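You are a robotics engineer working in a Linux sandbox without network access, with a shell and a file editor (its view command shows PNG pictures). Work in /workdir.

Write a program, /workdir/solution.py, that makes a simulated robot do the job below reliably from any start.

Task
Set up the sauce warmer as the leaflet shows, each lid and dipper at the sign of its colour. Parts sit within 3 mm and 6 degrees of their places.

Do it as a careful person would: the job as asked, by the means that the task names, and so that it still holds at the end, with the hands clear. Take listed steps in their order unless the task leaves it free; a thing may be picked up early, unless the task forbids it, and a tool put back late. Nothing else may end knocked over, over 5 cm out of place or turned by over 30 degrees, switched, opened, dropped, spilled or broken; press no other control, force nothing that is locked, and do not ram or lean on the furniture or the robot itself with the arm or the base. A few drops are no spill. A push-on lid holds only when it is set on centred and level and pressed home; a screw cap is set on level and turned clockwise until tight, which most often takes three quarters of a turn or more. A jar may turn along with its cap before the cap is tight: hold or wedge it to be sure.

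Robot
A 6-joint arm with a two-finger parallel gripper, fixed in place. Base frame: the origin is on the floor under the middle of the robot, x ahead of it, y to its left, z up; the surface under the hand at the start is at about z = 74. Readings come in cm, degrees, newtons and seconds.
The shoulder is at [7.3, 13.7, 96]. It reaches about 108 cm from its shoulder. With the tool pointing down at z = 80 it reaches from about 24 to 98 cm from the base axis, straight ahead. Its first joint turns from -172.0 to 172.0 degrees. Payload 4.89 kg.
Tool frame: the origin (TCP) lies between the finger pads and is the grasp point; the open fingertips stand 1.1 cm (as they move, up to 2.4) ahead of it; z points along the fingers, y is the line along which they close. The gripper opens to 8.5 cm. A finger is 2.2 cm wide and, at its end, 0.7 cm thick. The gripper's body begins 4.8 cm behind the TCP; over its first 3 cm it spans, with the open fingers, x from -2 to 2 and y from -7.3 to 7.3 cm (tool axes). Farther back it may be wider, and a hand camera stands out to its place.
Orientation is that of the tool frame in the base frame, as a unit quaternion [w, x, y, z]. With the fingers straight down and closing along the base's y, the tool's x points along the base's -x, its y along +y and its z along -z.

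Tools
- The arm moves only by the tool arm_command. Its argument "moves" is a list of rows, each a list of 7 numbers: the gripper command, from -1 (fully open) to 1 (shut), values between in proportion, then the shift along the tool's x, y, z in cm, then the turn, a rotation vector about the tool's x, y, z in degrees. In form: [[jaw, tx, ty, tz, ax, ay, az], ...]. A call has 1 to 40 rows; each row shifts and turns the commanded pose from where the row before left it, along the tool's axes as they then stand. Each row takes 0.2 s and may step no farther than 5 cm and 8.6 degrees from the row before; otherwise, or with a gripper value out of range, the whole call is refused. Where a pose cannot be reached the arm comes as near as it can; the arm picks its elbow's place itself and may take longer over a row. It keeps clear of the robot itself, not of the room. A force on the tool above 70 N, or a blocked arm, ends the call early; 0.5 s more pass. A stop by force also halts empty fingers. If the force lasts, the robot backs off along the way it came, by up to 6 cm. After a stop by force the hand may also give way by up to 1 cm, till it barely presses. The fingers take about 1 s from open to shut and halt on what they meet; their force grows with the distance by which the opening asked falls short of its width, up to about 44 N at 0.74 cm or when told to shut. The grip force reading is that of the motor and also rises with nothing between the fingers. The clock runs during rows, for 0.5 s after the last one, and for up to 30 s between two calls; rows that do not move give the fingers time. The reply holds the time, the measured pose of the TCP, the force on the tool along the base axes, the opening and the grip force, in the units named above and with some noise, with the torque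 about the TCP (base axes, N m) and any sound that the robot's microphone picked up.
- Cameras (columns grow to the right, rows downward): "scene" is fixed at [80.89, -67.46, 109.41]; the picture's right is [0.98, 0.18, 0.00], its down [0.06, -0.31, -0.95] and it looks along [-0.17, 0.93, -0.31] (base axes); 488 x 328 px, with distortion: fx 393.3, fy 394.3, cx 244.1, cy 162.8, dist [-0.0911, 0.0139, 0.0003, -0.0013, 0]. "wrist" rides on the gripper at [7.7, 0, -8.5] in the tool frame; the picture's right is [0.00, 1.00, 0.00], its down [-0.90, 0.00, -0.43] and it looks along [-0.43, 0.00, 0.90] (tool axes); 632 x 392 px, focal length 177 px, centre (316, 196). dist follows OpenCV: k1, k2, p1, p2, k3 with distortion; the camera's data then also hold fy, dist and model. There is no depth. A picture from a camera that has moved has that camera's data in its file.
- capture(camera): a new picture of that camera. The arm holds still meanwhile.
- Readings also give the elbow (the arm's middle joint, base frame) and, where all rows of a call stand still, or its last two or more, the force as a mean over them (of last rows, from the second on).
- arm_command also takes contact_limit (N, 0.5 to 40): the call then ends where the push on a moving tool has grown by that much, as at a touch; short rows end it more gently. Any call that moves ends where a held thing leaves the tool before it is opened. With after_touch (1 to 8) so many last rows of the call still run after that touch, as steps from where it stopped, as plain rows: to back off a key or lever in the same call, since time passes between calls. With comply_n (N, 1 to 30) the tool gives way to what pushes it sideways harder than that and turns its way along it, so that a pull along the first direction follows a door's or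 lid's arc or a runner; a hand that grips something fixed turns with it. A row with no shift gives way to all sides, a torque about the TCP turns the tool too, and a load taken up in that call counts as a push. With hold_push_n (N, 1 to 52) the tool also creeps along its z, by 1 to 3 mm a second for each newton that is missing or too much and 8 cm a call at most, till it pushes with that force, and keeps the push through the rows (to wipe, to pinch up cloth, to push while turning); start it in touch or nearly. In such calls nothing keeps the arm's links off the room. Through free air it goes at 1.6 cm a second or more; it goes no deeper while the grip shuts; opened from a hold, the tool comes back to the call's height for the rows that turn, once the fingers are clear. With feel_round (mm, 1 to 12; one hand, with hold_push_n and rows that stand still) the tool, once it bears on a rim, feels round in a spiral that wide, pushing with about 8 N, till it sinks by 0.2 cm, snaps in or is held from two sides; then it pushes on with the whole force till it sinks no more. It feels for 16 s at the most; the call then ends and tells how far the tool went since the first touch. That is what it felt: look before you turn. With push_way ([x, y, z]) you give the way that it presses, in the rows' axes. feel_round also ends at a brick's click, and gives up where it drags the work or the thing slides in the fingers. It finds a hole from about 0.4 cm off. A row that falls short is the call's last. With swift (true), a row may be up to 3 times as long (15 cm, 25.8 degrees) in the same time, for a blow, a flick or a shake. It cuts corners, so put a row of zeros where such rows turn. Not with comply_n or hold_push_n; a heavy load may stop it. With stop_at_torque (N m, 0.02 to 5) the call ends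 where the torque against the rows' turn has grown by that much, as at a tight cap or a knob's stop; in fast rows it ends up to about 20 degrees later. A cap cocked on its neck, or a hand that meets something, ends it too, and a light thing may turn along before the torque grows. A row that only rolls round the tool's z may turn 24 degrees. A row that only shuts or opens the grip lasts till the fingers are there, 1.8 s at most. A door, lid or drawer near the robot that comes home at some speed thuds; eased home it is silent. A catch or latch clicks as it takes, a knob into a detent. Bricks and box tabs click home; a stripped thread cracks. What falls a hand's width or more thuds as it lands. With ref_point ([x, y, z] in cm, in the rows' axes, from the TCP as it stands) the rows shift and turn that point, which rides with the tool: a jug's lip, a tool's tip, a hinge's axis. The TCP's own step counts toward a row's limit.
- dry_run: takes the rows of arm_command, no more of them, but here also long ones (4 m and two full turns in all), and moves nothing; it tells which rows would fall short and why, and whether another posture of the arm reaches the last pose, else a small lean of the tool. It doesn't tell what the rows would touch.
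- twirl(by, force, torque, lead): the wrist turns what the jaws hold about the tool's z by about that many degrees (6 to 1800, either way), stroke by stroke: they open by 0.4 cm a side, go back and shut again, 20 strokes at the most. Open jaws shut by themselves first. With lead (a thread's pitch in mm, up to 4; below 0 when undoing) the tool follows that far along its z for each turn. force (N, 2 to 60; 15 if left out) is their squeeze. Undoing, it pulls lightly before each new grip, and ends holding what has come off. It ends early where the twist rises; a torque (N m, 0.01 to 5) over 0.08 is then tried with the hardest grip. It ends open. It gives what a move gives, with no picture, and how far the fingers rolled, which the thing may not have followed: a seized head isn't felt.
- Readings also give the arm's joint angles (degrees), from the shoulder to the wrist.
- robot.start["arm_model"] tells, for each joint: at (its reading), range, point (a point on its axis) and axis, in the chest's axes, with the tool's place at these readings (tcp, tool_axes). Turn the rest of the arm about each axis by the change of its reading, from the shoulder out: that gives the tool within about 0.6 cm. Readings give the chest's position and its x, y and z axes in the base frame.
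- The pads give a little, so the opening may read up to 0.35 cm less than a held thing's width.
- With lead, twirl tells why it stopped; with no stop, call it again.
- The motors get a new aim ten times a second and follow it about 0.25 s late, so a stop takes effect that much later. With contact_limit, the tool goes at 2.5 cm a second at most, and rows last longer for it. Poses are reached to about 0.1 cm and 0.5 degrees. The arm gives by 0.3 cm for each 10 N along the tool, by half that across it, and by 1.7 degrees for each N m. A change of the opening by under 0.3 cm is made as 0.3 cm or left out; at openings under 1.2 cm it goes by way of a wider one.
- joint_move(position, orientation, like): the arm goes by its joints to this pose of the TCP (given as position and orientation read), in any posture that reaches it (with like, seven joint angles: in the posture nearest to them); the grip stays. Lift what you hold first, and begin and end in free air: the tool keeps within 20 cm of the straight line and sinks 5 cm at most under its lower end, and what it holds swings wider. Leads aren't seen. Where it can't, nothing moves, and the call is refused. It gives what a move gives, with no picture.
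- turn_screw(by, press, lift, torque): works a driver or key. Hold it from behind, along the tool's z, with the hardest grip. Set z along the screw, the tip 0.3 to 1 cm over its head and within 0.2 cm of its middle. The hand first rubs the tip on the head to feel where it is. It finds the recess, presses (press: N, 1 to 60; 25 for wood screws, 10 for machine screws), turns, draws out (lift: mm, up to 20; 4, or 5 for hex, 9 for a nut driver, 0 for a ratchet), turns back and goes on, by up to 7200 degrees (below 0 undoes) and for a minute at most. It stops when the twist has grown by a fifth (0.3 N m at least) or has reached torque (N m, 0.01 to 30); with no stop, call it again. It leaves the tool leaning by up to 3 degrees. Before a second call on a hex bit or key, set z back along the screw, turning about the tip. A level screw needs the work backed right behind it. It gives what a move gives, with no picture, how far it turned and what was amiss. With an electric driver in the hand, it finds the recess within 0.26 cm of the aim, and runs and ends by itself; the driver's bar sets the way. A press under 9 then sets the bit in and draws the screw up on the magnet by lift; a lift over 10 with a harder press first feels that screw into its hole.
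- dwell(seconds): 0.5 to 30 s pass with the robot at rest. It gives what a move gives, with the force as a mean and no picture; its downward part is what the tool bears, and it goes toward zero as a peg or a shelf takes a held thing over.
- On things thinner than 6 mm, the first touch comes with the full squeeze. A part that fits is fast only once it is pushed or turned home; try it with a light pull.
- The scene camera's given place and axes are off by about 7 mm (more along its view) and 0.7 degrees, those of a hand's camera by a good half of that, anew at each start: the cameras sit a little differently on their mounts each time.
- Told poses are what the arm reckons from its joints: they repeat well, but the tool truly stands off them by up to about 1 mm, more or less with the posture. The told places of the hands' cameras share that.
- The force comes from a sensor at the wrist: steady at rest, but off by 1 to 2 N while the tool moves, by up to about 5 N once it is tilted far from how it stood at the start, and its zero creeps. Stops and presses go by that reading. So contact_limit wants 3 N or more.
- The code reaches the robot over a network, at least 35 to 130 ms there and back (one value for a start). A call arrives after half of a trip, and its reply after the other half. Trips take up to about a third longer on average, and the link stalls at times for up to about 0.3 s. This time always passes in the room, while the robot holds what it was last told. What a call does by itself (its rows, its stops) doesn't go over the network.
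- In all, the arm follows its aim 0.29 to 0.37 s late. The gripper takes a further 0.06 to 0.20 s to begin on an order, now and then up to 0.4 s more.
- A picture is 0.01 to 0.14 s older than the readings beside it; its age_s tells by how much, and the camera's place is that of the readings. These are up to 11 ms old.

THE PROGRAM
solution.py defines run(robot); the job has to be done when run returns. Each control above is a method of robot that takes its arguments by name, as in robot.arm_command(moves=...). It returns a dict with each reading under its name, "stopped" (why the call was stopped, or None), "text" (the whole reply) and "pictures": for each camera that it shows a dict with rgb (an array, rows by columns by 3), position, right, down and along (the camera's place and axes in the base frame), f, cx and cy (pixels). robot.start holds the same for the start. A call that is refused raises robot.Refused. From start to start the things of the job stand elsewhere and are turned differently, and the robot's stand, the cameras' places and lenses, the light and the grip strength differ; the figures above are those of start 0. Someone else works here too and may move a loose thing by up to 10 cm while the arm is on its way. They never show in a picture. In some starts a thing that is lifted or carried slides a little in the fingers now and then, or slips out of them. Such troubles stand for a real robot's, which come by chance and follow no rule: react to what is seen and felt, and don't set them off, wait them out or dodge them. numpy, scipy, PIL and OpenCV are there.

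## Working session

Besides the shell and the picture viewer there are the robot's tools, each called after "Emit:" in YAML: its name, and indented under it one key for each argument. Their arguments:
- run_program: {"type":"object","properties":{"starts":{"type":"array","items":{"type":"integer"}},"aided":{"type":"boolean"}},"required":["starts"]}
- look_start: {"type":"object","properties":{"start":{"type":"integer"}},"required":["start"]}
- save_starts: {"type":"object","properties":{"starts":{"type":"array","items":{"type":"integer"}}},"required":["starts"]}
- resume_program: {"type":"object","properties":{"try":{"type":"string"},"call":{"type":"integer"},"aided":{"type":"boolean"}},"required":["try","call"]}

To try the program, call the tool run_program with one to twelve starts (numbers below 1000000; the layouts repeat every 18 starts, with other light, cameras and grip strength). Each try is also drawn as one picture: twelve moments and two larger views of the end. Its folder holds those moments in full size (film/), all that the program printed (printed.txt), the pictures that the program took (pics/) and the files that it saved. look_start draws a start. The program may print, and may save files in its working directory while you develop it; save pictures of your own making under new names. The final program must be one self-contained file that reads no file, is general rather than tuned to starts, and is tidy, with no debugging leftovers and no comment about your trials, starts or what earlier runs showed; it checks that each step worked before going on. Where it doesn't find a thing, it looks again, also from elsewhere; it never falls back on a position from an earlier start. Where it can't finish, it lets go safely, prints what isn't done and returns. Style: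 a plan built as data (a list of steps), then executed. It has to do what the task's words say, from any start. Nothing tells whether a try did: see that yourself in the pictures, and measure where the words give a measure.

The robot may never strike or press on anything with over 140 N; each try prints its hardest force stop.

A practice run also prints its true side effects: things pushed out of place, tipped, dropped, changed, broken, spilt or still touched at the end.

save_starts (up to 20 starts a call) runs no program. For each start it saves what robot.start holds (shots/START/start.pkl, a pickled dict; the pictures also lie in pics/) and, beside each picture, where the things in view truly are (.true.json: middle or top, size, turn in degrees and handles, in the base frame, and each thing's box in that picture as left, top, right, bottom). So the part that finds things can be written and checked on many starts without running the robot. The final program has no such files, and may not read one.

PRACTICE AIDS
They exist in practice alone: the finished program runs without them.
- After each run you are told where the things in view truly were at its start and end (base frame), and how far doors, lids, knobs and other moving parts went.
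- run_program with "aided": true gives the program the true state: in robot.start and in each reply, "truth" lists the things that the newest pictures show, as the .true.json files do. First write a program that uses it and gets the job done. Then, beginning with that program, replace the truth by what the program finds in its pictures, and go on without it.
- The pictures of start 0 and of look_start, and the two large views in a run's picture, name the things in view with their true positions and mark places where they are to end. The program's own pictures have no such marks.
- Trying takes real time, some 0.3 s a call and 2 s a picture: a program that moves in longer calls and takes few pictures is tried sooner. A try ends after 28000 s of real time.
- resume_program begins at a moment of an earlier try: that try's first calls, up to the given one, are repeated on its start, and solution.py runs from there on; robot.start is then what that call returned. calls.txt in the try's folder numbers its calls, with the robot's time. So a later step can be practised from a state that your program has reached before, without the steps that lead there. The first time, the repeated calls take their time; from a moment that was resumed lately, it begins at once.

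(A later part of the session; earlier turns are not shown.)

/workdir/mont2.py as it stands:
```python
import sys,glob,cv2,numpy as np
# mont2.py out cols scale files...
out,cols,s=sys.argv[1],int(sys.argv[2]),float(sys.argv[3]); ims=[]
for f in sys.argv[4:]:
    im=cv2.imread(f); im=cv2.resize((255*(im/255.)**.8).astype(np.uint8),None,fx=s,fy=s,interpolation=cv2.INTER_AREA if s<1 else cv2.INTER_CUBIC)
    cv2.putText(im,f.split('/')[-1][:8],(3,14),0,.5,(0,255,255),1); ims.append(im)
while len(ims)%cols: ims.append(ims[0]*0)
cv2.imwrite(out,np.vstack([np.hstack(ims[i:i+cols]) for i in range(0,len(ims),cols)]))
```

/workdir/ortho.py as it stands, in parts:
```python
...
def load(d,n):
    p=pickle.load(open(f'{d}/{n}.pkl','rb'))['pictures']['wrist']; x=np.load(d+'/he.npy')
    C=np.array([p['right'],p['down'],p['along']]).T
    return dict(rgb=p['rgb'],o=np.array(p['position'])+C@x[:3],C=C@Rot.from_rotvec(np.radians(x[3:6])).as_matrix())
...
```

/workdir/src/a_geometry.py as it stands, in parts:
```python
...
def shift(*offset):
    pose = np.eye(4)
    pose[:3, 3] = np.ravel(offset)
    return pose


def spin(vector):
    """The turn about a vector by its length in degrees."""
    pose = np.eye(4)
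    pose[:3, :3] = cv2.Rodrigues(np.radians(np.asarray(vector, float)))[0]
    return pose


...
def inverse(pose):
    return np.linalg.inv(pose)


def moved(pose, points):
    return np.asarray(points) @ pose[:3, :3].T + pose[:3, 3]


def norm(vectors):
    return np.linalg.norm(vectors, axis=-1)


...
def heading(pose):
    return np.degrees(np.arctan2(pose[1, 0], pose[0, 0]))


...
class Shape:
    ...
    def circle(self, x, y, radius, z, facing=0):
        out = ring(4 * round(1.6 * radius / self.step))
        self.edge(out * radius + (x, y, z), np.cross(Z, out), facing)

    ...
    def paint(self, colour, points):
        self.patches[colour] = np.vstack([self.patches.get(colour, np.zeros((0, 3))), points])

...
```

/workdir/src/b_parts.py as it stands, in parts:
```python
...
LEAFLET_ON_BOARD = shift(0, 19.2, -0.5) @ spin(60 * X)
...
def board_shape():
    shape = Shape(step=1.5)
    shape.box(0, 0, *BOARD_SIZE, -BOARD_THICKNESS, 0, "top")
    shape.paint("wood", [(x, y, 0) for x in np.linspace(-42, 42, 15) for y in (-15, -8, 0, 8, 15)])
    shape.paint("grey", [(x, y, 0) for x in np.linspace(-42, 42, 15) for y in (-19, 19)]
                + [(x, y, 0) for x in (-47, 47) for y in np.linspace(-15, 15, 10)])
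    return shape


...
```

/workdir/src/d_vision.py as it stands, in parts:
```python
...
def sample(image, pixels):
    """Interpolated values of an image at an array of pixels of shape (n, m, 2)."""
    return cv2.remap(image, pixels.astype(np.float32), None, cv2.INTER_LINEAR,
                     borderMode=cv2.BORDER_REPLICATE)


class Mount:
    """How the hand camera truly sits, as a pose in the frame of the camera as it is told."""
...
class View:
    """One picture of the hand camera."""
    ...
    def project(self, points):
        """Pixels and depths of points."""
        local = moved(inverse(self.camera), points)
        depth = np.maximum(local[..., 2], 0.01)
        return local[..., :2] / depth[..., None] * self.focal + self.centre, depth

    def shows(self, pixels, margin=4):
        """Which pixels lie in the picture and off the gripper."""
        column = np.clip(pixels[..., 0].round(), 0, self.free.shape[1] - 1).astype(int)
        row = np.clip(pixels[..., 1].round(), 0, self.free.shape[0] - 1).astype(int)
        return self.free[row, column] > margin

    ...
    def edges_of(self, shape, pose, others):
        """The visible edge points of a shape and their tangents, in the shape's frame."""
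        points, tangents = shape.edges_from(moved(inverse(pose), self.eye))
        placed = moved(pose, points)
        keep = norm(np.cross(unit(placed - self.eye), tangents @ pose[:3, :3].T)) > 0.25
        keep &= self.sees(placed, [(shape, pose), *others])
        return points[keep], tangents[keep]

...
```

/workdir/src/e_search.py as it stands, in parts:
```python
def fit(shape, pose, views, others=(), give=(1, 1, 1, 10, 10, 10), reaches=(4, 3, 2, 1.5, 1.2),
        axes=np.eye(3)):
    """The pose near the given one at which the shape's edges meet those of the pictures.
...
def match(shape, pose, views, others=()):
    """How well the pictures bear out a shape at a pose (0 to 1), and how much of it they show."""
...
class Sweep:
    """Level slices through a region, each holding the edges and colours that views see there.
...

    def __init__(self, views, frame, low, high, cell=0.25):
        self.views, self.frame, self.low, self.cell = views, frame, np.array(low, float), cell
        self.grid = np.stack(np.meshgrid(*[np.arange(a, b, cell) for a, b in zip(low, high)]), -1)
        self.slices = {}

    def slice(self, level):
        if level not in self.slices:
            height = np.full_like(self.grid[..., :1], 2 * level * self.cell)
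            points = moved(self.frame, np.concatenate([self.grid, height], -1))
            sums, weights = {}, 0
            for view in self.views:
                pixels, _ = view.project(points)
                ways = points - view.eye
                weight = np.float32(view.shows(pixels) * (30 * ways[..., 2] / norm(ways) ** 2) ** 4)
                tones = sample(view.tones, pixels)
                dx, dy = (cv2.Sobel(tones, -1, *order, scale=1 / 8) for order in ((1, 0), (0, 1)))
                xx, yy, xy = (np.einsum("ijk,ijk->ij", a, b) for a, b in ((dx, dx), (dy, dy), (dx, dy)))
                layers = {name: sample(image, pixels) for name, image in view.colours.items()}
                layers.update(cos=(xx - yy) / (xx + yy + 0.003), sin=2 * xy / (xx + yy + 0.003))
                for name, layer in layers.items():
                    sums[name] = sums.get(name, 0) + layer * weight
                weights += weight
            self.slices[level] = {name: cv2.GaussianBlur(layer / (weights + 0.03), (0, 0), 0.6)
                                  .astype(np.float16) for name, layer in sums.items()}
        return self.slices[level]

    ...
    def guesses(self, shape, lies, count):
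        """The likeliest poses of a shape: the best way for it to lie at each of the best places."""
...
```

Emit:
run_program:
  starts: [10,11,12,13,14,15,16,17]

```text
start 10: the program ran to its end; ended at 53 s after 36 calls; force stops 0; side effects: none; picture: runs/010_start10/film.png
truly, at the start (base frame, cm): warmer base middle [45.5, -23.5, 77.0], turned -90.0 degrees; warming candle middle [31.7, -23.4, 76.1], turned -169.0 degrees; sauce pot middle [26.4, 17.0, 77.6], turned 127.0 degrees; yellow knob lid middle [42.3, -64.2, 76.6], turned 163.0 degrees; yellow dipper middle [55.9, -48.6, 82.0], turned 25.0 degrees; yellow dhal sign middle [26.5, -52.5, 77.2], turned -90.0 degrees; warming candle middle [20.9, -7.3, 75.8], turned 125.0 degrees; sauce pot middle [39.5, 17.0, 77.6], turned 51.0 degrees; green knob lid middle [56.7, -58.8, 76.5], turned -164.0 degrees; green dipper middle [36.3, -50.0, 82.0], turned 51.0 degrees; green chutney sign middle [32.0, -52.5, 77.2], turned -90.0 degrees; warming candle middle [30.9, -13.3, 76.1], turned -96.0 degrees; sauce pot middle [52.8, 19.1, 77.6], turned 100.0 degrees; red knob lid middle [22.3, -63.3, 76.6], turned 150.0 degrees; red dipper middle [45.4, -52.5, 82.0], turned -90.0 degrees; red sambal sign middle [26.5, -43.5, 77.2], turned -90.0 degrees
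truly, at the end (base frame, cm): warmer base middle [45.5, -23.5, 77.0], turned -90.0 degrees; warming candle middle [31.7, -23.4, 76.1], turned -169.0 degrees; sauce pot middle [26.4, 17.0, 77.6], turned 127.0 degrees; yellow knob lid middle [42.3, -64.2, 76.6], turned 163.0 degrees; yellow dipper middle [55.9, -48.6, 82.0], turned 25.0 degrees; yellow dhal sign middle [26.5, -52.5, 77.2], turned -90.0 degrees; warming candle middle [20.9, -7.3, 75.8], turned 125.0 degrees; sauce pot middle [39.5, 17.0, 77.6], turned 51.0 degrees; green knob lid middle [56.7, -58.8, 76.5], turned -164.0 degrees; green dipper middle [36.3, -50.0, 82.0], turned 51.0 degrees; green chutney sign middle [32.0, -52.5, 77.2], turned -90.0 degrees; warming candle middle [30.9, -13.3, 76.1], turned -96.0 degrees; sauce pot middle [52.8, 19.1, 77.6], turned 100.0 degrees; red knob lid middle [22.3, -63.3, 76.6], turned 150.0 degrees; red dipper middle [45.4, -52.5, 82.0], turned -90.0 degrees; red sambal sign middle [26.5, -43.5, 77.2], turned -90.0 degrees
[ 38.75099029 -23.71292364  75.08359067] -90.00645067767228

start 11: the program ran to its end; ended at 48 s after 36 calls; force stops 0; side effects: none; picture: runs/010_start11/film.png
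truly, at the start (base frame, cm): warmer base middle [58.5, 18.6, 77.0], turned -44.0 degrees; warming candle middle [34.1, 16.6, 76.1], turned 169.0 degrees; sauce pot middle [18.1, 32.8, 77.6], turned -44.0 degrees; yellow knob lid middle [81.7, -13.1, 76.6], turned -44.0 degrees; yellow dipper middle [84.2, 3.4, 82.0], turned -44.0 degrees; yellow dhal sign middle [66.0, -15.3, 77.2], turned -44.0 degrees; warming candle middle [38.7, 10.9, 76.1], turned 34.0 degrees; sauce pot middle [27.8, 42.2, 77.6], turned 10.0 degrees; green knob lid middle [92.4, -1.5, 76.6], turned 125.0 degrees; green dipper middle [74.1, -6.9, 82.0], turned -44.0 degrees; green chutney sign middle [69.8, -11.3, 77.2], turned -44.0 degrees; warming candle middle [53.5, -11.1, 75.7], turned -42.0 degrees; sauce pot middle [32.7, 57.0, 77.3], turned -76.0 degrees; red knob lid middle [77.6, -26.0, 76.4], turned -69.0 degrees; red dipper middle [79.0, -0.9, 82.0], turned 54.0 degrees; red sambal sign middle [59.6, -9.0, 77.2], turned -44.0 degrees
truly, at the end (base frame, cm): warmer base middle [58.5, 18.6, 77.0], turned -44.0 degrees; warming candle middle [34.1, 16.6, 76.1], turned 169.0 degrees; sauce pot middle [18.1, 32.8, 77.6], turned -44.0 degrees; yellow knob lid middle [81.7, -13.1, 76.6], turned -44.0 degrees; yellow dipper middle [84.2, 3.4, 82.0], turned -44.0 degrees; yellow dhal sign middle [66.0, -15.3, 77.2], turned -44.0 degrees; warming candle middle [38.7, 10.9, 76.1], turned 34.0 degrees; sauce pot middle [27.8, 42.2, 77.6], turned 10.0 degrees; green knob lid middle [92.4, -1.5, 76.6], turned 125.0 degrees; green dipper middle [74.1, -6.9, 82.0], turned -44.0 degrees; green chutney sign middle [69.8, -11.3, 77.2], turned -44.0 degrees; warming candle middle [53.5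, -11.1, 75.7], turned -42.0 degrees; sauce pot middle [32.7, 57.0, 77.3], turned -76.0 degrees; red knob lid middle [77.6, -26.0, 76.4], turned -69.0 degrees; red dipper middle [79.0, -0.9, 82.0], turned 54.0 degrees; red sambal sign middle [59.6, -9.0, 77.2], turned -44.0 degrees
[54.03663555 13.83543032 75.36487271] -44.41734901167968

start 12: the program ran to its end; ended at 48 s after 36 calls; force stops 0; side effects: none; picture: runs/010_start12/film.png
truly, at the start (base frame, cm): warmer base middle [57.3, 34.9, 77.0], turned -44.0 degrees; warming candle middle [33.5, 23.5, 75.7], turned -166.0 degrees; sauce pot middle [15.9, 48.5, 77.6], turned 70.0 degrees; yellow knob lid middle [80.5, 3.2, 76.6], turned -44.0 degrees; yellow dipper middle [81.2, 22.7, 82.0], turned 58.0 degrees; yellow dhal sign middle [64.8, 1.1, 77.2], turned -44.0 degrees; warming candle middle [36.8, 33.2, 76.1], turned 112.0 degrees; sauce pot middle [24.9, 57.3, 77.6], turned -44.0 degrees; green knob lid middle [90.4, 9.1, 76.6], turned -49.0 degrees; green dipper middle [72.9, 9.4, 82.0], turned -44.0 degrees; green chutney sign middle [68.6, 5.0, 77.2], turned -44.0 degrees; warming candle middle [50.3, 9.4, 76.1], turned 43.0 degrees; sauce pot middle [33.0, 67.3, 77.6], turned 62.0 degrees; red knob lid middle [71.4, -7.9, 76.6], turned -99.0 degrees; red dipper middle [77.9, 14.6, 82.0], turned -44.0 degrees; red sambal sign middle [58.3, 7.4, 77.2], turned -44.0 degrees
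truly, at the end (base frame, cm): warmer base middle [57.3, 34.9, 77.0], turned -44.0 degrees; warming candle middle [33.5, 23.5, 75.7], turned -166.0 degrees; sauce pot middle [15.9, 48.5, 77.6], turned 70.0 degrees; yellow knob lid middle [80.5, 3.2, 76.6], turned -44.0 degrees; yellow dipper middle [81.2, 22.7, 82.0], turned 58.0 degrees; yellow dhal sign middle [64.8, 1.1, 77.2], turned -44.0 degrees; warming candle middle [36.8, 33.2, 76.1], turned 112.0 degrees; sauce pot middle [24.9, 57.3, 77.6], turned -44.0 degrees; green knob lid middle [90.4, 9.1, 76.6], turned -49.0 degrees; green dipper middle [72.9, 9.4, 82.0], turned -44.0 degrees; green chutney sign middle [68.6, 5.0, 77.2], turned -44.0 degrees; warming candle middle [50.3, 9.4, 76.1], turned 43.0 degrees; sauce pot middle [33.0, 67.3, 77.6], turned 62.0 degrees; red knob lid middle [71.4, -7.9, 76.6], turned -99.0 degrees; red dipper middle [77.9, 14.6, 82.0], turned -44.0 degrees; red sambal sign middle [58.3, 7.4, 77.2], turned -44.0 degrees
[56.12724098 27.33407537 75.04553158] -44.00297221620381

start 13: the program ran to its end; ended at 47 s after 36 calls; force stops 0; side effects: none; picture: runs/010_start13/film.png
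truly, at the start (base frame, cm): warmer base middle [59.4, 19.1, 77.0], turned -45.0 degrees; warming candle middle [36.6, 15.0, 76.1], turned 172.0 degrees; sauce pot middle [14.5, 34.4, 77.6], turned 98.0 degrees; yellow knob lid middle [82.2, -12.9, 76.6], turned -45.0 degrees; yellow dipper middle [87.2, 3.7, 82.0], turned -157.0 degrees; yellow dhal sign middle [66.5, -14.8, 77.2], turned -45.0 degrees; warming candle middle [61.9, -18.7, 75.7], turned -63.0 degrees; sauce pot middle [21.8, 43.1, 77.6], turned 136.0 degrees; green knob lid middle [94.5, -7.3, 76.6], turned 173.0 degrees; green dipper middle [74.7, -6.6, 82.0], turned -45.0 degrees; green chutney sign middle [70.4, -11.0, 77.2], turned -45.0 degrees; warming candle middle [42.1, 5.8, 76.1], turned 32.0 degrees; sauce pot middle [33.4, 53.0, 77.6], turned -61.0 degrees; red knob lid middle [74.1, -21.1, 76.6], turned -45.0 degrees; red dipper middle [79.4, 2.9, 82.0], turned 125.0 degrees; red sambal sign middle [60.1, -8.5, 77.2], turned -45.0 degrees
truly, at the end (base frame, cm): warmer base middle [59.4, 19.1, 77.0], turned -45.0 degrees; warming candle middle [36.6, 15.0, 76.1], turned 172.0 degrees; sauce pot middle [14.5, 34.4, 77.6], turned 98.0 degrees; yellow knob lid middle [82.2, -12.9, 76.6], turned -45.0 degrees; yellow dipper middle [87.2, 3.7, 82.0], turned -157.0 degrees; yellow dhal sign middle [66.5, -14.8, 77.2], turned -45.0 degrees; warming candle middle [61.9, -18.7, 75.7], turned -63.0 degrees; sauce pot middle [21.8, 43.1, 77.6], turned 136.0 degrees; green knob lid middle [94.5, -7.3, 76.6], turned 173.0 degrees; green dipper middle [74.7, -6.6, 82.0], turned -45.0 degrees; green chutney sign middle [70.4, -11.0, 77.2], turned -45.0 degrees; warming candle middle [42.1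, 5.8, 76.1], turned 32.0 degrees; sauce pot middle [33.4, 53.0, 77.6], turned -61.0 degrees; red knob lid middle [74.1, -21.1, 76.6], turned -45.0 degrees; red dipper middle [79.4, 2.9, 82.0], turned 125.0 degrees; red sambal sign middle [60.1, -8.5, 77.2], turned -45.0 degrees
[54.42419276 13.9241824  74.8367294 ] -44.652260965487635

start 14: the program crashed; ended at 2 s after 2 calls; force stops 0; side effects: none; picture: runs/010_start14/film.png
truly, at the start (base frame, cm): warmer base middle [70.5, 23.0, 77.0], turned 139.0 degrees; warming candle middle [56.2, 16.2, 76.1], turned -132.0 degrees; sauce pot middle [32.3, 34.9, 77.6], turned -46.0 degrees; yellow knob lid middle [94.4, -13.2, 76.6], turned -46.0 degrees; yellow dipper middle [99.3, 4.8, 82.0], turned -149.0 degrees; yellow dhal sign middle [78.5, -14.8, 77.2], turned -46.0 degrees; warming candle middle [55.2, 1.3, 75.7], turned 67.0 degrees; sauce pot middle [39.0, 42.9, 77.6], turned 147.0 degrees; green knob lid middle [108.5, -4.9, 76.6], turned -105.0 degrees; green dipper middle [87.0, -6.7, 82.0], turned -46.0 degrees; green chutney sign middle [82.5, -11.0, 77.2], turned -46.0 degrees; warming candle middle [69.7, -0.1, 76.1], turned 114.0 degrees; sauce pot middle [48.6, 52.3, 77.6], turned -38.0 degrees; red knob lid middle [86.0, -21.1, 76.6], turned -46.0 degrees; red dipper middle [92.2, -1.7, 82.0], turned -46.0 degrees; red sambal sign middle [72.3, -8.3, 77.2], turned -46.0 degrees
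truly, at the end (base frame, cm): warmer base middle [70.5, 23.0, 77.0], turned 139.0 degrees; warming candle middle [56.2, 16.2, 76.1], turned -132.0 degrees; sauce pot middle [32.3, 34.9, 77.6], turned -46.0 degrees; yellow knob lid middle [94.4, -13.2, 76.6], turned -46.0 degrees; yellow dipper middle [99.3, 4.8, 82.0], turned -149.0 degrees; yellow dhal sign middle [78.5, -14.8, 77.2], turned -46.0 degrees; warming candle middle [55.2, 1.3, 75.7], turned 67.0 degrees; sauce pot middle [39.0, 42.9, 77.6], turned 147.0 degrees; green knob lid middle [108.5, -4.9, 76.6], turned -105.0 degrees; green dipper middle [87.0, -6.7, 82.0], turned -46.0 degrees; green chutney sign middle [82.5, -11.0, 77.2], turned -46.0 degrees; warming candle middle [69.7, -0.1, 76.1], turned 114.0 degrees; sauce pot middle [48.6, 52.3, 77.6], turned -38.0 degrees; red knob lid middle [86.0, -21.1, 76.6], turned -46.0 degrees; red dipper middle [92.2, -1.7, 82.0], turned -46.0 degrees; red sambal sign middle [72.3, -8.3, 77.2], turned -46.0 degrees
Traceback (most recent call last):
  File "solution.py", line 841, in run
    ms=[match(shape,g,[v]) for g in gs]; B=gs[int(np.argmax([m[0] for m in ms]))]
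                                                  ~~~~~~~~~^^^^^^^^^^^^^^^^^^^^
ValueError: attempt to get argmax of an empty sequence

start 15: the program ran to its end; ended at 49 s after 36 calls; force stops 0; side effects: none; picture: runs/010_start15/film.png
truly, at the start (base frame, cm): warmer base middle [57.2, 21.7, 77.0], turned -44.0 degrees; warming candle middle [34.4, 14.5, 76.1], turned 137.0 degrees; sauce pot middle [13.0, 38.0, 77.6], turned -94.0 degrees; yellow knob lid middle [80.4, -10.0, 76.6], turned -44.0 degrees; yellow dipper middle [82.8, 6.5, 82.0], turned -44.0 degrees; yellow dhal sign middle [64.6, -12.1, 77.2], turned -44.0 degrees; warming candle middle [35.5, 23.2, 76.1], turned -147.0 degrees; sauce pot middle [20.1, 48.8, 77.3], turned 43.0 degrees; green knob lid middle [91.7, 1.6, 76.6], turned -134.0 degrees; green dipper middle [72.8, -3.8, 82.0], turned -44.0 degrees; green chutney sign middle [68.5, -8.2, 77.2], turned -44.0 degrees; warming candle middle [47.9, 6.6, 76.1], turned -51.0 degrees; sauce pot middle [30.1, 55.6, 77.6], turned 55.0 degrees; red knob lid middle [72.3, -18.3, 76.6], turned -44.0 degrees; red dipper middle [77.8, 1.4, 82.0], turned -44.0 degrees; red sambal sign middle [58.2, -5.8, 77.2], turned -44.0 degrees
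truly, at the end (base frame, cm): warmer base middle [57.2, 21.7, 77.0], turned -44.0 degrees; warming candle middle [34.4, 14.5, 76.1], turned 137.0 degrees; sauce pot middle [13.0, 38.0, 77.6], turned -94.0 degrees; yellow knob lid middle [80.4, -10.0, 76.6], turned -44.0 degrees; yellow dipper middle [82.8, 6.5, 82.0], turned -44.0 degrees; yellow dhal sign middle [64.6, -12.1, 77.2], turned -44.0 degrees; warming candle middle [35.5, 23.2, 76.1], turned -147.0 degrees; sauce pot middle [20.1, 48.8, 77.3], turned 43.0 degrees; green knob lid middle [91.7, 1.6, 76.6], turned -134.0 degrees; green dipper middle [72.8, -3.8, 82.0], turned -44.0 degrees; green chutney sign middle [68.5, -8.2, 77.2], turned -44.0 degrees; warming candle middle [47.9, 6.6, 76.1], turned -51.0 degrees; sauce pot middle [30.1, 55.6, 77.6], turned 55.0 degrees; red knob lid middle [72.3, -18.3, 76.6], turned -44.0 degrees; red dipper middle [77.8, 1.4, 82.0], turned -44.0 degrees; red sambal sign middle [58.2, -5.8, 77.2], turned -44.0 degrees
[52.92870402 17.51307309 74.68926801] -44.01927415723821

start 16: the program ran to its end; ended at 46 s after 36 calls; force stops 0; side effects: none; picture: runs/010_start16/film.png
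truly, at the start (base frame, cm): warmer base middle [38.5, 45.5, 77.0], turned 0.0 degrees; warming candle middle [42.2, 31.1, 76.1], turned 174.0 degrees; sauce pot middle [-5.3, 22.2, 77.6], turned -47.0 degrees; yellow knob lid middle [83.1, 38.7, 76.5], turned -134.0 degrees; yellow dipper middle [69.0, 55.0, 82.0], turned 76.0 degrees; yellow dhal sign middle [67.5, 26.5, 77.2], turned 0.0 degrees; warming candle middle [23.2, 28.4, 76.1], turned -18.0 degrees; sauce pot middle [-0.3, 39.0, 77.6], turned 0.0 degrees; green knob lid middle [79.5, 52.4, 76.6], turned 69.0 degrees; green dipper middle [67.5, 38.2, 82.0], turned 0.0 degrees; green chutney sign middle [67.5, 32.0, 77.2], turned 0.0 degrees; warming candle middle [41.7, 20.6, 75.7], turned -137.0 degrees; sauce pot middle [1.1, 50.9, 77.6], turned -86.0 degrees; red knob lid middle [82.1, 22.1, 76.6], turned 159.0 degrees; red dipper middle [63.6, 45.9, 82.0], turned -140.0 degrees; red sambal sign middle [58.5, 26.5, 77.2], turned 0.0 degrees
truly, at the end (base frame, cm): warmer base middle [38.5, 45.5, 77.0], turned 0.0 degrees; warming candle middle [42.2, 31.1, 76.1], turned 174.0 degrees; sauce pot middle [-5.3, 22.2, 77.6], turned -47.0 degrees; yellow knob lid middle [83.1, 38.7, 76.5], turned -134.0 degrees; yellow dipper middle [69.0, 55.0, 82.0], turned 76.0 degrees; yellow dhal sign middle [67.5, 26.5, 77.2], turned 0.0 degrees; warming candle middle [23.2, 28.4, 76.1], turned -18.0 degrees; sauce pot middle [-0.3, 39.0, 77.6], turned 0.0 degrees; green knob lid middle [79.5, 52.4, 76.6], turned 69.0 degrees; green dipper middle [67.5, 38.2, 82.0], turned 0.0 degrees; green chutney sign middle [67.5, 32.0, 77.2], turned 0.0 degrees; warming candle middle [41.7, 20.6, 75.7], turned -137.0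 degrees; sauce pot middle [1.1, 50.9, 77.6], turned -86.0 degrees; red knob lid middle [82.1, 22.1, 76.6], turned 159.0 degrees; red dipper middle [63.6, 45.9, 82.0], turned -140.0 degrees; red sambal sign middle [58.5, 26.5, 77.2], turned 0.0 degrees
[38.36207647 39.25938059 75.3925883 ] -0.6983372175991233

start 17: the program ran to its end; ended at 50 s after 36 calls; force stops 0; side effects: none; picture: runs/010_start17/film.png
truly, at the start (base frame, cm): warmer base middle [59.2, 30.0, 77.0], turned -56.0 degrees; warming candle middle [36.7, 24.4, 76.1], turned 12.0 degrees; sauce pot middle [13.1, 47.6, 77.6], turned 145.0 degrees; yellow knob lid middle [88.4, -1.8, 76.3], turned 174.0 degrees; yellow dipper middle [93.6, 28.9, 75.1], turned 125.0 degrees; yellow dhal sign middle [66.5, -0.7, 77.2], turned -45.0 degrees; warming candle middle [41.2, 18.6, 76.1], turned -161.0 degrees; sauce pot middle [25.2, 63.8, 77.2], turned -20.0 degrees; green knob lid middle [95.1, 13.8, 76.4], turned -171.0 degrees; green dipper middle [72.5, 6.9, 82.0], turned 18.0 degrees; green chutney sign middle [70.4, 3.2, 77.2], turned -45.0 degrees; warming candle middle [47.6, 12.8, 76.1], turned -146.0 degrees; sauce pot middle [35.2, 73.1, 77.3], turned -9.0 degrees; red knob lid middle [77.1, -10.5, 76.6], turned 124.0 degrees; red dipper middle [79.8, 14.3, 82.0], turned 65.0 degrees; red sambal sign middle [60.1, 5.7, 77.2], turned -45.0 degrees
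truly, at the end (base frame, cm): warmer base middle [59.2, 30.0, 77.0], turned -56.0 degrees; warming candle middle [36.7, 24.4, 76.1], turned 12.0 degrees; sauce pot middle [13.1, 47.6, 77.6], turned 145.0 degrees; yellow knob lid middle [88.4, -1.8, 76.3], turned 174.0 degrees; yellow dipper middle [93.6, 28.9, 75.1], turned 125.0 degrees; yellow dhal sign middle [66.5, -0.7, 77.2], turned -45.0 degrees; warming candle middle [41.2, 18.6, 76.1], turned -161.0 degrees; sauce pot middle [25.2, 63.8, 77.2], turned -20.0 degrees; green knob lid middle [95.1, 13.8, 76.4], turned -171.0 degrees; green dipper middle [72.5, 6.9, 82.0], turned 18.0 degrees; green chutney sign middle [70.4, 3.2, 77.2], turned -45.0 degrees; warming candle middle [47.6, 12.8, 76.1], turned -146.0 degrees; sauce pot middle [35.2, 73.1, 77.3], turned -9.0 degrees; red knob lid middle [77.1, -10.5, 76.6], turned 124.0 degrees; red dipper middle [79.8, 14.3, 82.0], turned 65.0 degrees; red sambal sign middle [60.1, 5.7, 77.2], turned -45.0 degrees
[53.87329458 28.51702241 74.03643653] -44.92790803546981
```

```bash
cd /workdir; ls -d runs/*; mkdir -p sv; for s in $(seq 0 17); do d=$(ls -d runs/0{08,09,10}_start$s 2>/dev/null); cp $d/pics/002_wrist.png sv/high$s.png; cp $d/pics/002_wrist.json sv/high$s.json; [ -f $d/survey.pkl ] && cp $d/survey.pkl sv/$s.pkl; done; python3 mont2.py v/a.png 4 0.6 $(for s in $(seq 0 17); do echo sv/high$s.png; done)
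```

```text
runs/002_start1
runs/003_start1
runs/004_start1
runs/005_start1
runs/006_start15
runs/007_start1
runs/008_start0
runs/008_start2
runs/009_start1
runs/009_start3
runs/009_start4
runs/009_start5
runs/009_start6
runs/009_start7
runs/009_start8
runs/009_start9
runs/010_start10
runs/010_start11
runs/010_start12
runs/010_start13
runs/010_start14
runs/010_start15
runs/010_start16
runs/010_start17
```

View /workdir/v/a.png

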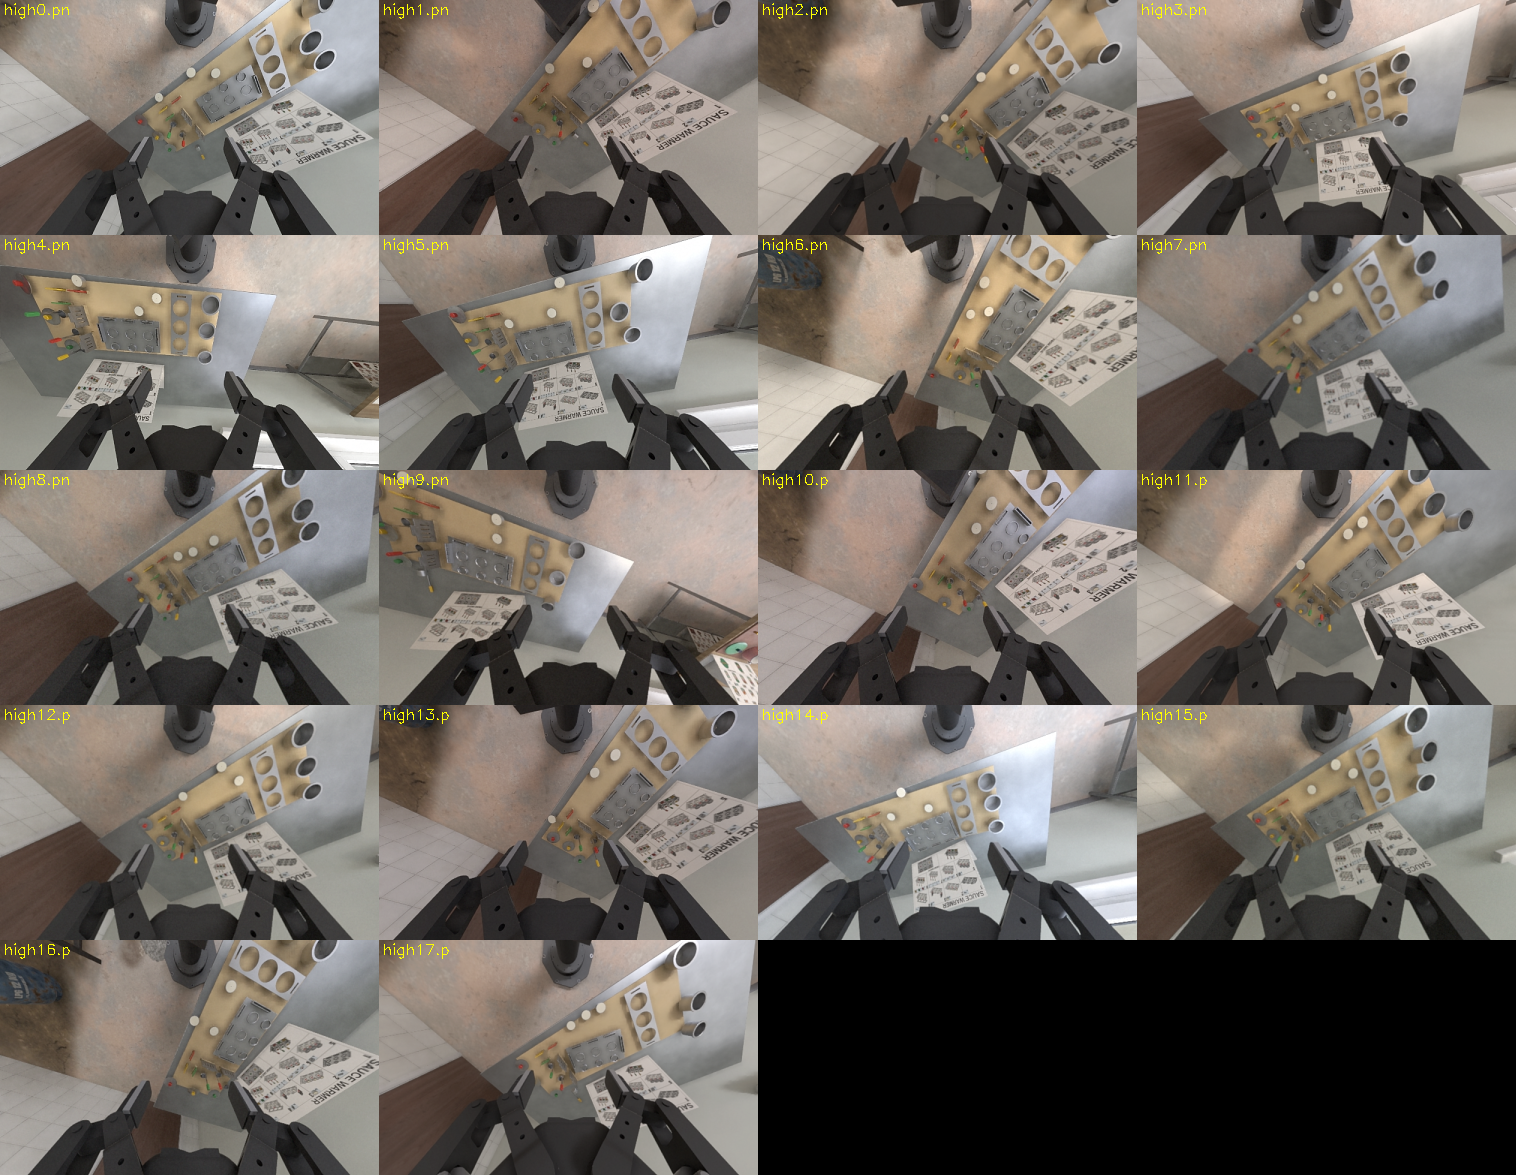

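```bash
cd /workdir; python3 - <<'E'
s=open('src/e_search.py').read()
s=s.replace('''    def __init__(self, views, frame, low, high, cell=0.25):
        self.views, self.frame, self.low, self.cell = views, frame, np.array(low, float), cell
''','''    def __init__(self, views, frame, low, high, cell=0.25):
        self.views, self.frame, self.cell = views, frame, cell
''')
s=s.replace("weight = np.float32(view.shows(pixels) * (30 * ways[..., 2] / norm(ways) ** 2) ** 4)","weight = np.float32(view.shows(pixels) * (120 * self.cell * ways[..., 2] / norm(ways) ** 2) ** 4)")
open('src/e_search.py','w').write(s)
E
cat > dev.py <<'E'
import glob,pickle,sys,json,time
for f in sorted(glob.glob('/workdir/src/[a-s]_*.py')): exec(compile(open(f).read(),f,'exec'))
np.set_printoptions(precision=2,suppress=True,linewidth=160)
def loadpic(base):
    j=json.load(open(base+'.json')); j['rgb']=cv2.imread(base+'.png')[:,:,::-1].copy(); return j
def truth(s):
    T=[]
    for c in ('scene','wrist'):
        for t in json.load(open(f'/workdir/shots/{s%18}/pics/000_{c}.true.json'))['things']:
            if not any(u['centre']==t['centre'] for u in T): T.append(t)
    return T
def true_board(s):
    t=[t for t in truth(s) if t['name'].startswith('red sambal')][0]
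    g=[t for t in truth(s) if t['name'].startswith('yellow dhal')][0]
    return shift(*t['centre'][:2],75)@spin(t['yaw']*Z)@shift(-20,12.5,0)
def overlay(v,bodies,s=4,pad=12,size=None,crop=True):
    uv=np.vstack([v.project(moved(pose,v.edges_of(shape,pose,[])[0]))[0] for shape,pose in bodies])
    if crop and len(uv): l,t_=np.maximum(uv.min(0)-pad,0).astype(int); r,b=(uv.max(0)+pad).astype(int)
    else: l=t_=0; r=b=1000
    im=v.rgb[t_:b,l:r,::-1]
    if size: s=min(size[0]/im.shape[1],size[1]/im.shape[0])
    im=cv2.resize((255*(im/255.)**.7).astype(np.uint8),None,fx=s,fy=s,interpolation=cv2.INTER_CUBIC)
    for u in uv: cv2.circle(im,tuple(int(x) for x in ((u-[l,t_]+.5)*s-.5).round()),1 if s>2.6 else 0,(255,0,255),-1)
    if size:
        o=np.zeros((size[1],size[0],3),np.uint8); h,w=im[:size[1],:size[0]].shape[:2]; o[:h,:w]=im[:h,:w]; im=o
    return im
def grid(ims,cols,out='/workdir/v/a.png'):
    ims=list(ims)
    while len(ims)%cols: ims.append(ims[0]*0)
    cv2.imwrite(out,np.vstack([np.hstack(ims[i:i+cols]) for i in range(0,len(ims),cols)]))
def survey(s):
    d=pickle.load(open(f'/workdir/sv/{s}.pkl','rb')); m=Mount()
    return d['B'],m,{tag:[View(p,w,m) for t,p,w in d['out'] if t==tag] for tag in ('high','survey','cal')}
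E
cat > t1.py <<'E'
from dev import *
shape=board_shape()
for s in range(18):
    t=time.time()
    v=View(loadpic(f'sv/high{s}'),8.5,Mount())
    sw=Sweep([v],shift(0,0,75),(-40,-100),(120,100),1.0)
    gs=sw.guesses(shape,[spin(a*Z) for a in range(0,180,3)],4)
    gs=[fit(shape,g,[v],give=(5,5,.1,.1,.1,5),reaches=(8,6,4,3,2)) for g in gs]
    ms=[match(shape,g,[v]) for g in gs]; B=gs[int(np.argmax([m[0] for m in ms]))]
    if B[:2,1]@B[:2,3]<0: B=B@spin(180*Z)
    E=inverse(true_board(s))@B
    print(s,np.array(ms).T.ravel(),E[:3,3],round(heading(E),1),round(time.time()-t,1))
E
python3 t1.py
```

```text
0 [0.62 0.57 0.58 0.32 0.94 0.95 0.91 0.84] [-2.09 -0.24 -0.14] -0.1 0.7
1 [0.68 0.64 0.57 0.56 0.8  0.77 0.84 0.82] [-0.41  0.4  -0.05] -0.3 0.9
2 [0.68 0.45 0.34 0.11 0.85 0.93 0.93 0.83] [ 0.56  0.13 -0.01] -0.3 0.9
3 [0.62 0.48 0.29 0.35 0.9  0.85 0.96 0.82] [-0.72 -0.28  0.07] 0.2 1.0
4 [0.59 0.42 0.4  0.22 1.   0.99 0.83 1.  ] [ 0.01 -0.06 -0.2 ] -0.8 1.0
5 [0.51 0.26 0.41 0.29 1.   1.   1.   1.  ] [-0.88  0.06  0.19] 0.4 0.9
6 [0.68 0.49 0.37 0.71 0.71 0.82 0.93 0.64] [-9.14 -0.72 -0.03] 0.1 1.0
7 [0.58 0.46 0.31 0.1  0.87 0.89 0.82 0.7 ] [0.51 0.04 0.02] -0.4 0.8
8 [0.47 0.44 0.42 0.21 0.9  0.9  0.88 0.85] [ 4.66 -0.03 -0.09] 0.7 0.9
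9 [0.56 0.6  0.24 0.15 0.9  0.74 1.   0.96] [13.75 -0.6  -0.03] -0.5 0.8
10 [0.63 0.31 0.35 0.36 0.73 0.86 0.84 0.8 ] [ 0.25 -0.24  0.02] -0.0 0.8
11 [0.47 0.56 0.45 0.45 0.91 0.89 0.83 0.92] [-0.02  0.09  0.11] -0.5 1.0
12 [0.54 0.45 0.14 0.05 0.95 0.91 0.9  1.  ] [4.55 0.34 0.01] -0.0 0.9
13 [0.72 0.42 0.38 0.61 0.83 0.9  0.9  0.68] [ 0.14 -0.69 -0.08] 0.4 0.9
14 [0.35 0.27 0.21 0.16 0.85 0.84 0.8  0.9 ] [-0.05 -0.17  0.1 ] -0.6 1.1
15 [0.59 0.55 0.46 0.05 0.91 0.92 0.83 1.  ] [ 0.05  0.61 -0.12] -0.0 1.1
16 [0.43 0.6  0.46 0.32 0.9  0.74 0.8  0.94] [0.11 0.34 0.09] -0.8 0.9
17 [0.39 0.22 0.28 0.03 0.96 0.88 0.87 1.  ] [ 0.21 -0.93 -0.11] 0.1 0.8
```

```bash
cd /workdir; python3 - <<'E'
s=open('src/b_parts.py').read()
a=s.index('    shape.paint("wood"'); b=s.index('    return shape',a)
s=s[:a]+'''    shape.paint("wood", [(x, y, 0) for x in range(-43, 44) for y in range(-16, 17, 2)])
    shape.paint("grey", [(x, y, 0) for x in range(-48, 49) for y in range(-18, 19, 2)
                         if abs(x) > 44 or abs(y) > 17])
'''+s[b:]
open('src/b_parts.py','w').write(s)
E
cat > t1.py <<'E'
from dev import *
shape=board_shape(); ims=[]
for s in range(18):
    t=time.time()
    v=View(loadpic(f'sv/high{s}'),8.5,Mount())
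    sw=Sweep([v],shift(0,0,75),(-40,-100),(120,100),1.0)
    gs=sw.guesses(shape,[spin(a*Z) for a in range(0,180,2)],1)
    ims.append(np.uint8(255*np.hstack([sw.slice(0)['wood'],sw.slice(0)['grey']])))
    B=fit(shape,gs[0],[v],give=(5,5,.1,.1,.1,5),reaches=(6,4,3,2))
    if B[:2,1]@B[:2,3]<0: B=B@spin(180*Z)
    E=inverse(true_board(s))@B
    print(s,match(shape,B,[v]),(inverse(true_board(s))@gs[0])[:3,3],E[:3,3],round(heading(E),1),round(time.time()-t,1))
grid(ims,5)
E
python3 t1.py
```

```text
0 (np.float64(0.5892157754542294), 0.9573170731707317) [-0.15  0.02  0.  ] [-0.17 -0.24 -0.18] -0.1 1.5
1 (np.float64(0.5600043208283116), 0.823170731707317) [4.5 0.  0. ] [ 3.92  0.38 -0.02] -0.3 1.4
2 (np.float64(0.6822912991338334), 0.8475609756097561) [0.55 0.44 0.  ] [ 0.56  0.13 -0.01] -0.3 1.1
3 (np.float64(0.6615969289508113), 0.8963414634146342) [-0.15 -0.27  0.  ] [-0.72 -0.28  0.07] 0.2 1.5
4 (np.float64(0.674080035513098), 1.0) [-0.5   0.09  0.  ] [ 0.01 -0.06 -0.2 ] -0.8 1.2
5 (np.float64(0.5677326879651459), 1.0) [-0.17  0.3   0.  ] [-0.86  0.06  0.19] 0.4 1.2
6 (np.float64(0.7670661074959223), 0.7073170731707317) [-0.08 -0.76  0.  ] [-0.41 -0.71 -0.02] 0.1 1.1
7 (np.float64(0.5985530825832784), 0.8719512195121951) [1.53 0.47 0.  ] [0.52 0.04 0.02] -0.4 0.9
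8 (np.float64(0.5277811573475438), 0.8902439024390244) [ 3.81 -0.13  0.  ] [ 3.58 -0.05 -0.09] 0.6 1.1
9 (np.float64(0.6191137910303182), 0.8963414634146342) [ 0.06 -0.34  0.  ] [-0.38 -0.48 -0.07] -0.5 1.2
10 (np.float64(0.6756009515253407), 0.725609756097561) [0.5 0.  0. ] [ 0.25 -0.24  0.02] -0.0 1.1
11 (np.float64(0.6498917338063441), 0.8902439024390244) [-0.01  0.15  0.  ] [-0.02  0.09  0.11] -0.5 1.8
12 (np.float64(0.5005065097727678), 0.9451219512195121) [4.04 0.72 0.  ] [4.56 0.34 0.01] -0.0 1.5
13 (np.float64(0.7258256623972277), 0.8292682926829268) [-0.22 -0.9   0.  ] [ 0.14 -0.68 -0.08] 0.4 1.6
14 (np.float64(0.37617798772598676), 0.8475609756097561) [ 0.28 -0.82  0.  ] [-0.06 -0.17  0.1 ] -0.6 1.6
15 (np.float64(0.6643440463562991), 0.9146341463414634) [0.42 0.29 0.  ] [ 0.05  0.61 -0.12] -0.0 1.7
16 (np.float64(0.440343578917142), 0.8963414634146342) [12.5  1.   0. ] [12.2   0.18  0.09] -0.7 1.4
17 (np.float64(0.380807421630201), 0.9634146341463414) [-0.08 -1.04  0.  ] [ 0.21 -0.93 -0.11] 0.1 1.4
```

View /workdir/v/a.png

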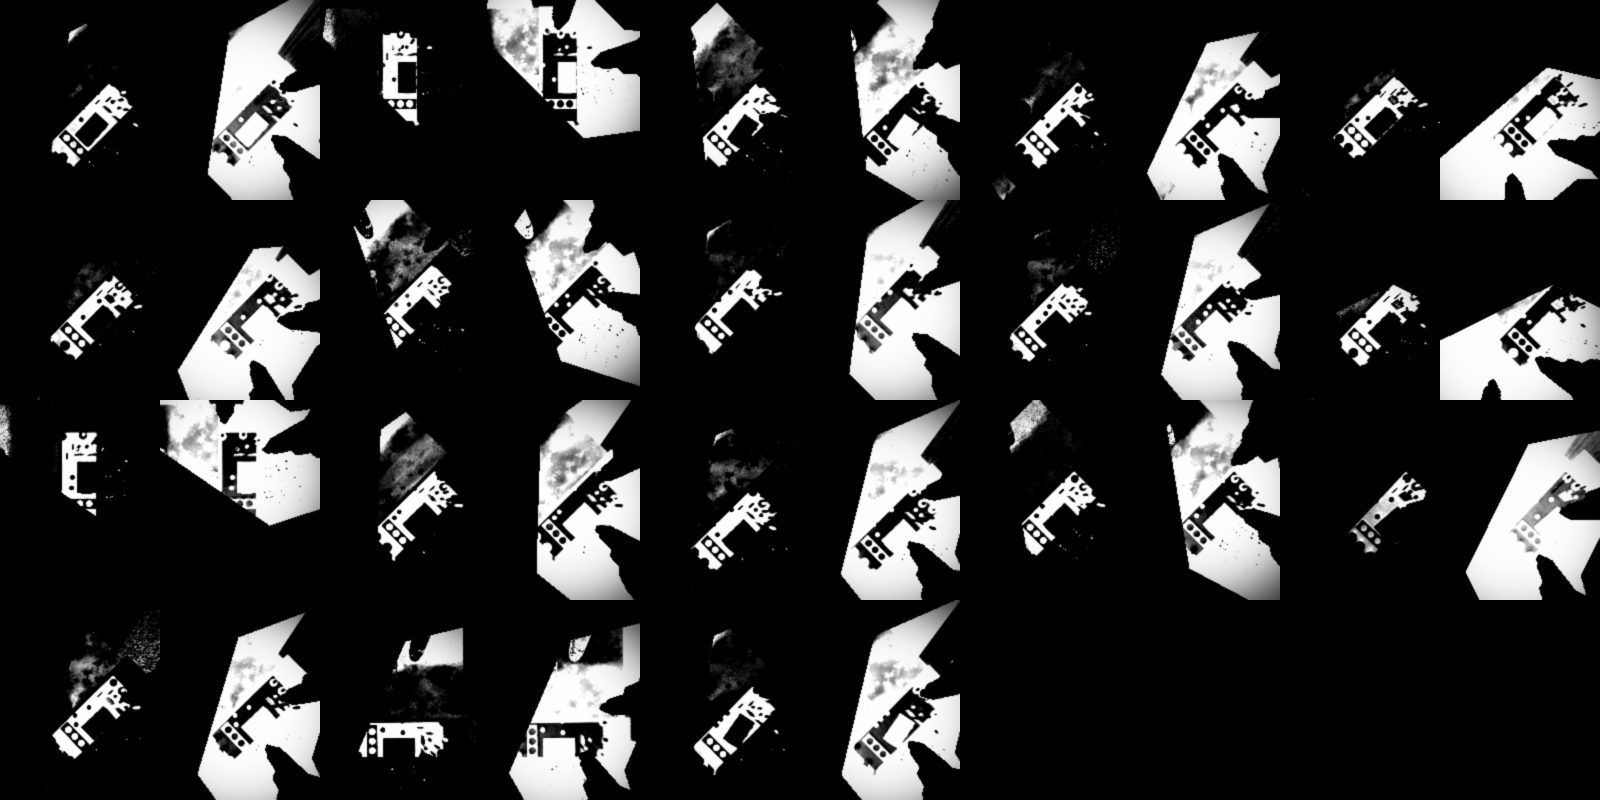

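```bash
cd /workdir; cat > t2.py <<'E'
from dev import *
for s in range(18):
    v=View(loadpic(f'sv/high{s}'),8.5,Mount()); B=true_board(s)
    inside=ndimage.binary_erosion(v.free==0,iterations=8)
    g=v.rgb[inside].mean(0)
    pts=moved(B,[(x,y,0) for x in range(-20,16) for y in range(-16,-4)]); px=v.project(pts)[0]; px=px[v.shows(px)]
    w=np.median(sample(v.rgb,px[None])[0],0)
    pts=moved(B@LEAFLET_ON_BOARD,[(x,y,0) for x in range(-14,14) for y in range(3,25)]); px=v.project(pts)[0]; px=px[v.shows(px)]
    l=np.percentile(sample(v.rgb,px[None])[0],70,0)
    hsv=lambda c:cv2.cvtColor(np.float32(c/255)[None,None],cv2.COLOR_RGB2HSV).ravel()
    print(s,g.round(),g/g[1],'leaf',l/l[1],'wood',hsv(w),hsv(w/g*g[1])[:2],hsv(w/l*l[1])[:2])
E
python3 t2.py
```

```text
0 [59. 58. 56.] [1.02 1.   0.97] leaf [1.01 1.   0.97] wood [39.6   0.34  0.58] [40.75  0.31] [39.99  0.31]
1 [45. 40. 38.] [1.13 1.   0.94] leaf [1.1  1.   0.95] wood [32.09  0.45  0.56] [41.35  0.34] [38.82  0.36]
2 [45. 41. 38.] [1.09 1.   0.93] leaf [1.07 1.   0.93] wood [33.44  0.42  0.57] [39.11  0.32] [36.76  0.33]
3 [57. 54. 51.] [1.06 1.   0.94] leaf [1.07 1.   0.93] wood [35.82  0.42  0.63] [39.46  0.34] [40.05  0.33]
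4 [60. 60. 57.] [1.02 1.   0.96] leaf [1.03 1.   0.94] wood [38.44  0.38  0.66] [38.38  0.34] [39.58  0.32]
5 [57. 57. 54.] [1.01 1.   0.96] leaf [1.04 1.   0.94] wood [37.24  0.36  0.64] [36.66  0.32] [39.76  0.29]
6 [51. 48. 44.] [1.06 1.   0.91] leaf [1.06 1.   0.92] wood [35.42  0.43  0.75] [37.75  0.34] [38.43  0.35]
7 [44. 43. 42.] [1.03 1.   0.98] leaf [1.03 1.   0.96] wood [37.5   0.35  0.54] [39.51  0.32] [39.58  0.3 ]
8 [42. 41. 39.] [1.03 1.   0.96] leaf [1.03 1.   0.95] wood [36.    0.37  0.53] [36.87  0.33] [36.97  0.31]
9 [41. 38. 35.] [1.07 1.   0.93] leaf [1.1  1.   0.91] wood [33.44  0.42  0.57] [37.14  0.33] [38.67  0.3 ]
10 [45. 41. 40.] [1.09 1.   0.98] leaf [1.08 1.   0.95] wood [31.2   0.38  0.51] [38.86  0.31] [36.59  0.3 ]
11 [53. 50. 47.] [1.06 1.   0.94] leaf [1.06 1.   0.94] wood [34.69  0.41  0.61] [37.74  0.34] [38.19  0.34]
12 [53. 51. 48.] [1.05 1.   0.95] leaf [1.04 1.   0.94] wood [37.16  0.39  0.67] [39.85  0.33] [39.56  0.33]
13 [40. 37. 36.] [1.08 1.   0.98] leaf [1.08 1.   0.95] wood [33.82  0.38  0.56] [41.28  0.32] [39.65  0.3 ]
14 [63. 65. 66.] [0.98 1.   1.03] leaf [1.02 1.   0.98] wood [38.28  0.31  0.75] [37.33  0.34] [39.3   0.28]
15 [48. 47. 43.] [1.02 1.   0.92] leaf [1.03 1.   0.93] wood [38.28  0.4   0.57] [37.35  0.33] [38.45  0.33]
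16 [58. 55. 54.] [1.04 1.   0.97] leaf [1.05 1.   0.95] wood [35.64  0.36  0.54] [38.62  0.32] [38.65  0.3 ]
17 [44. 42. 40.] [1.06 1.   0.96] leaf [1.05 1.   0.96] wood [34.14  0.37  0.61] [38.57  0.31] [37.74  0.31]
```

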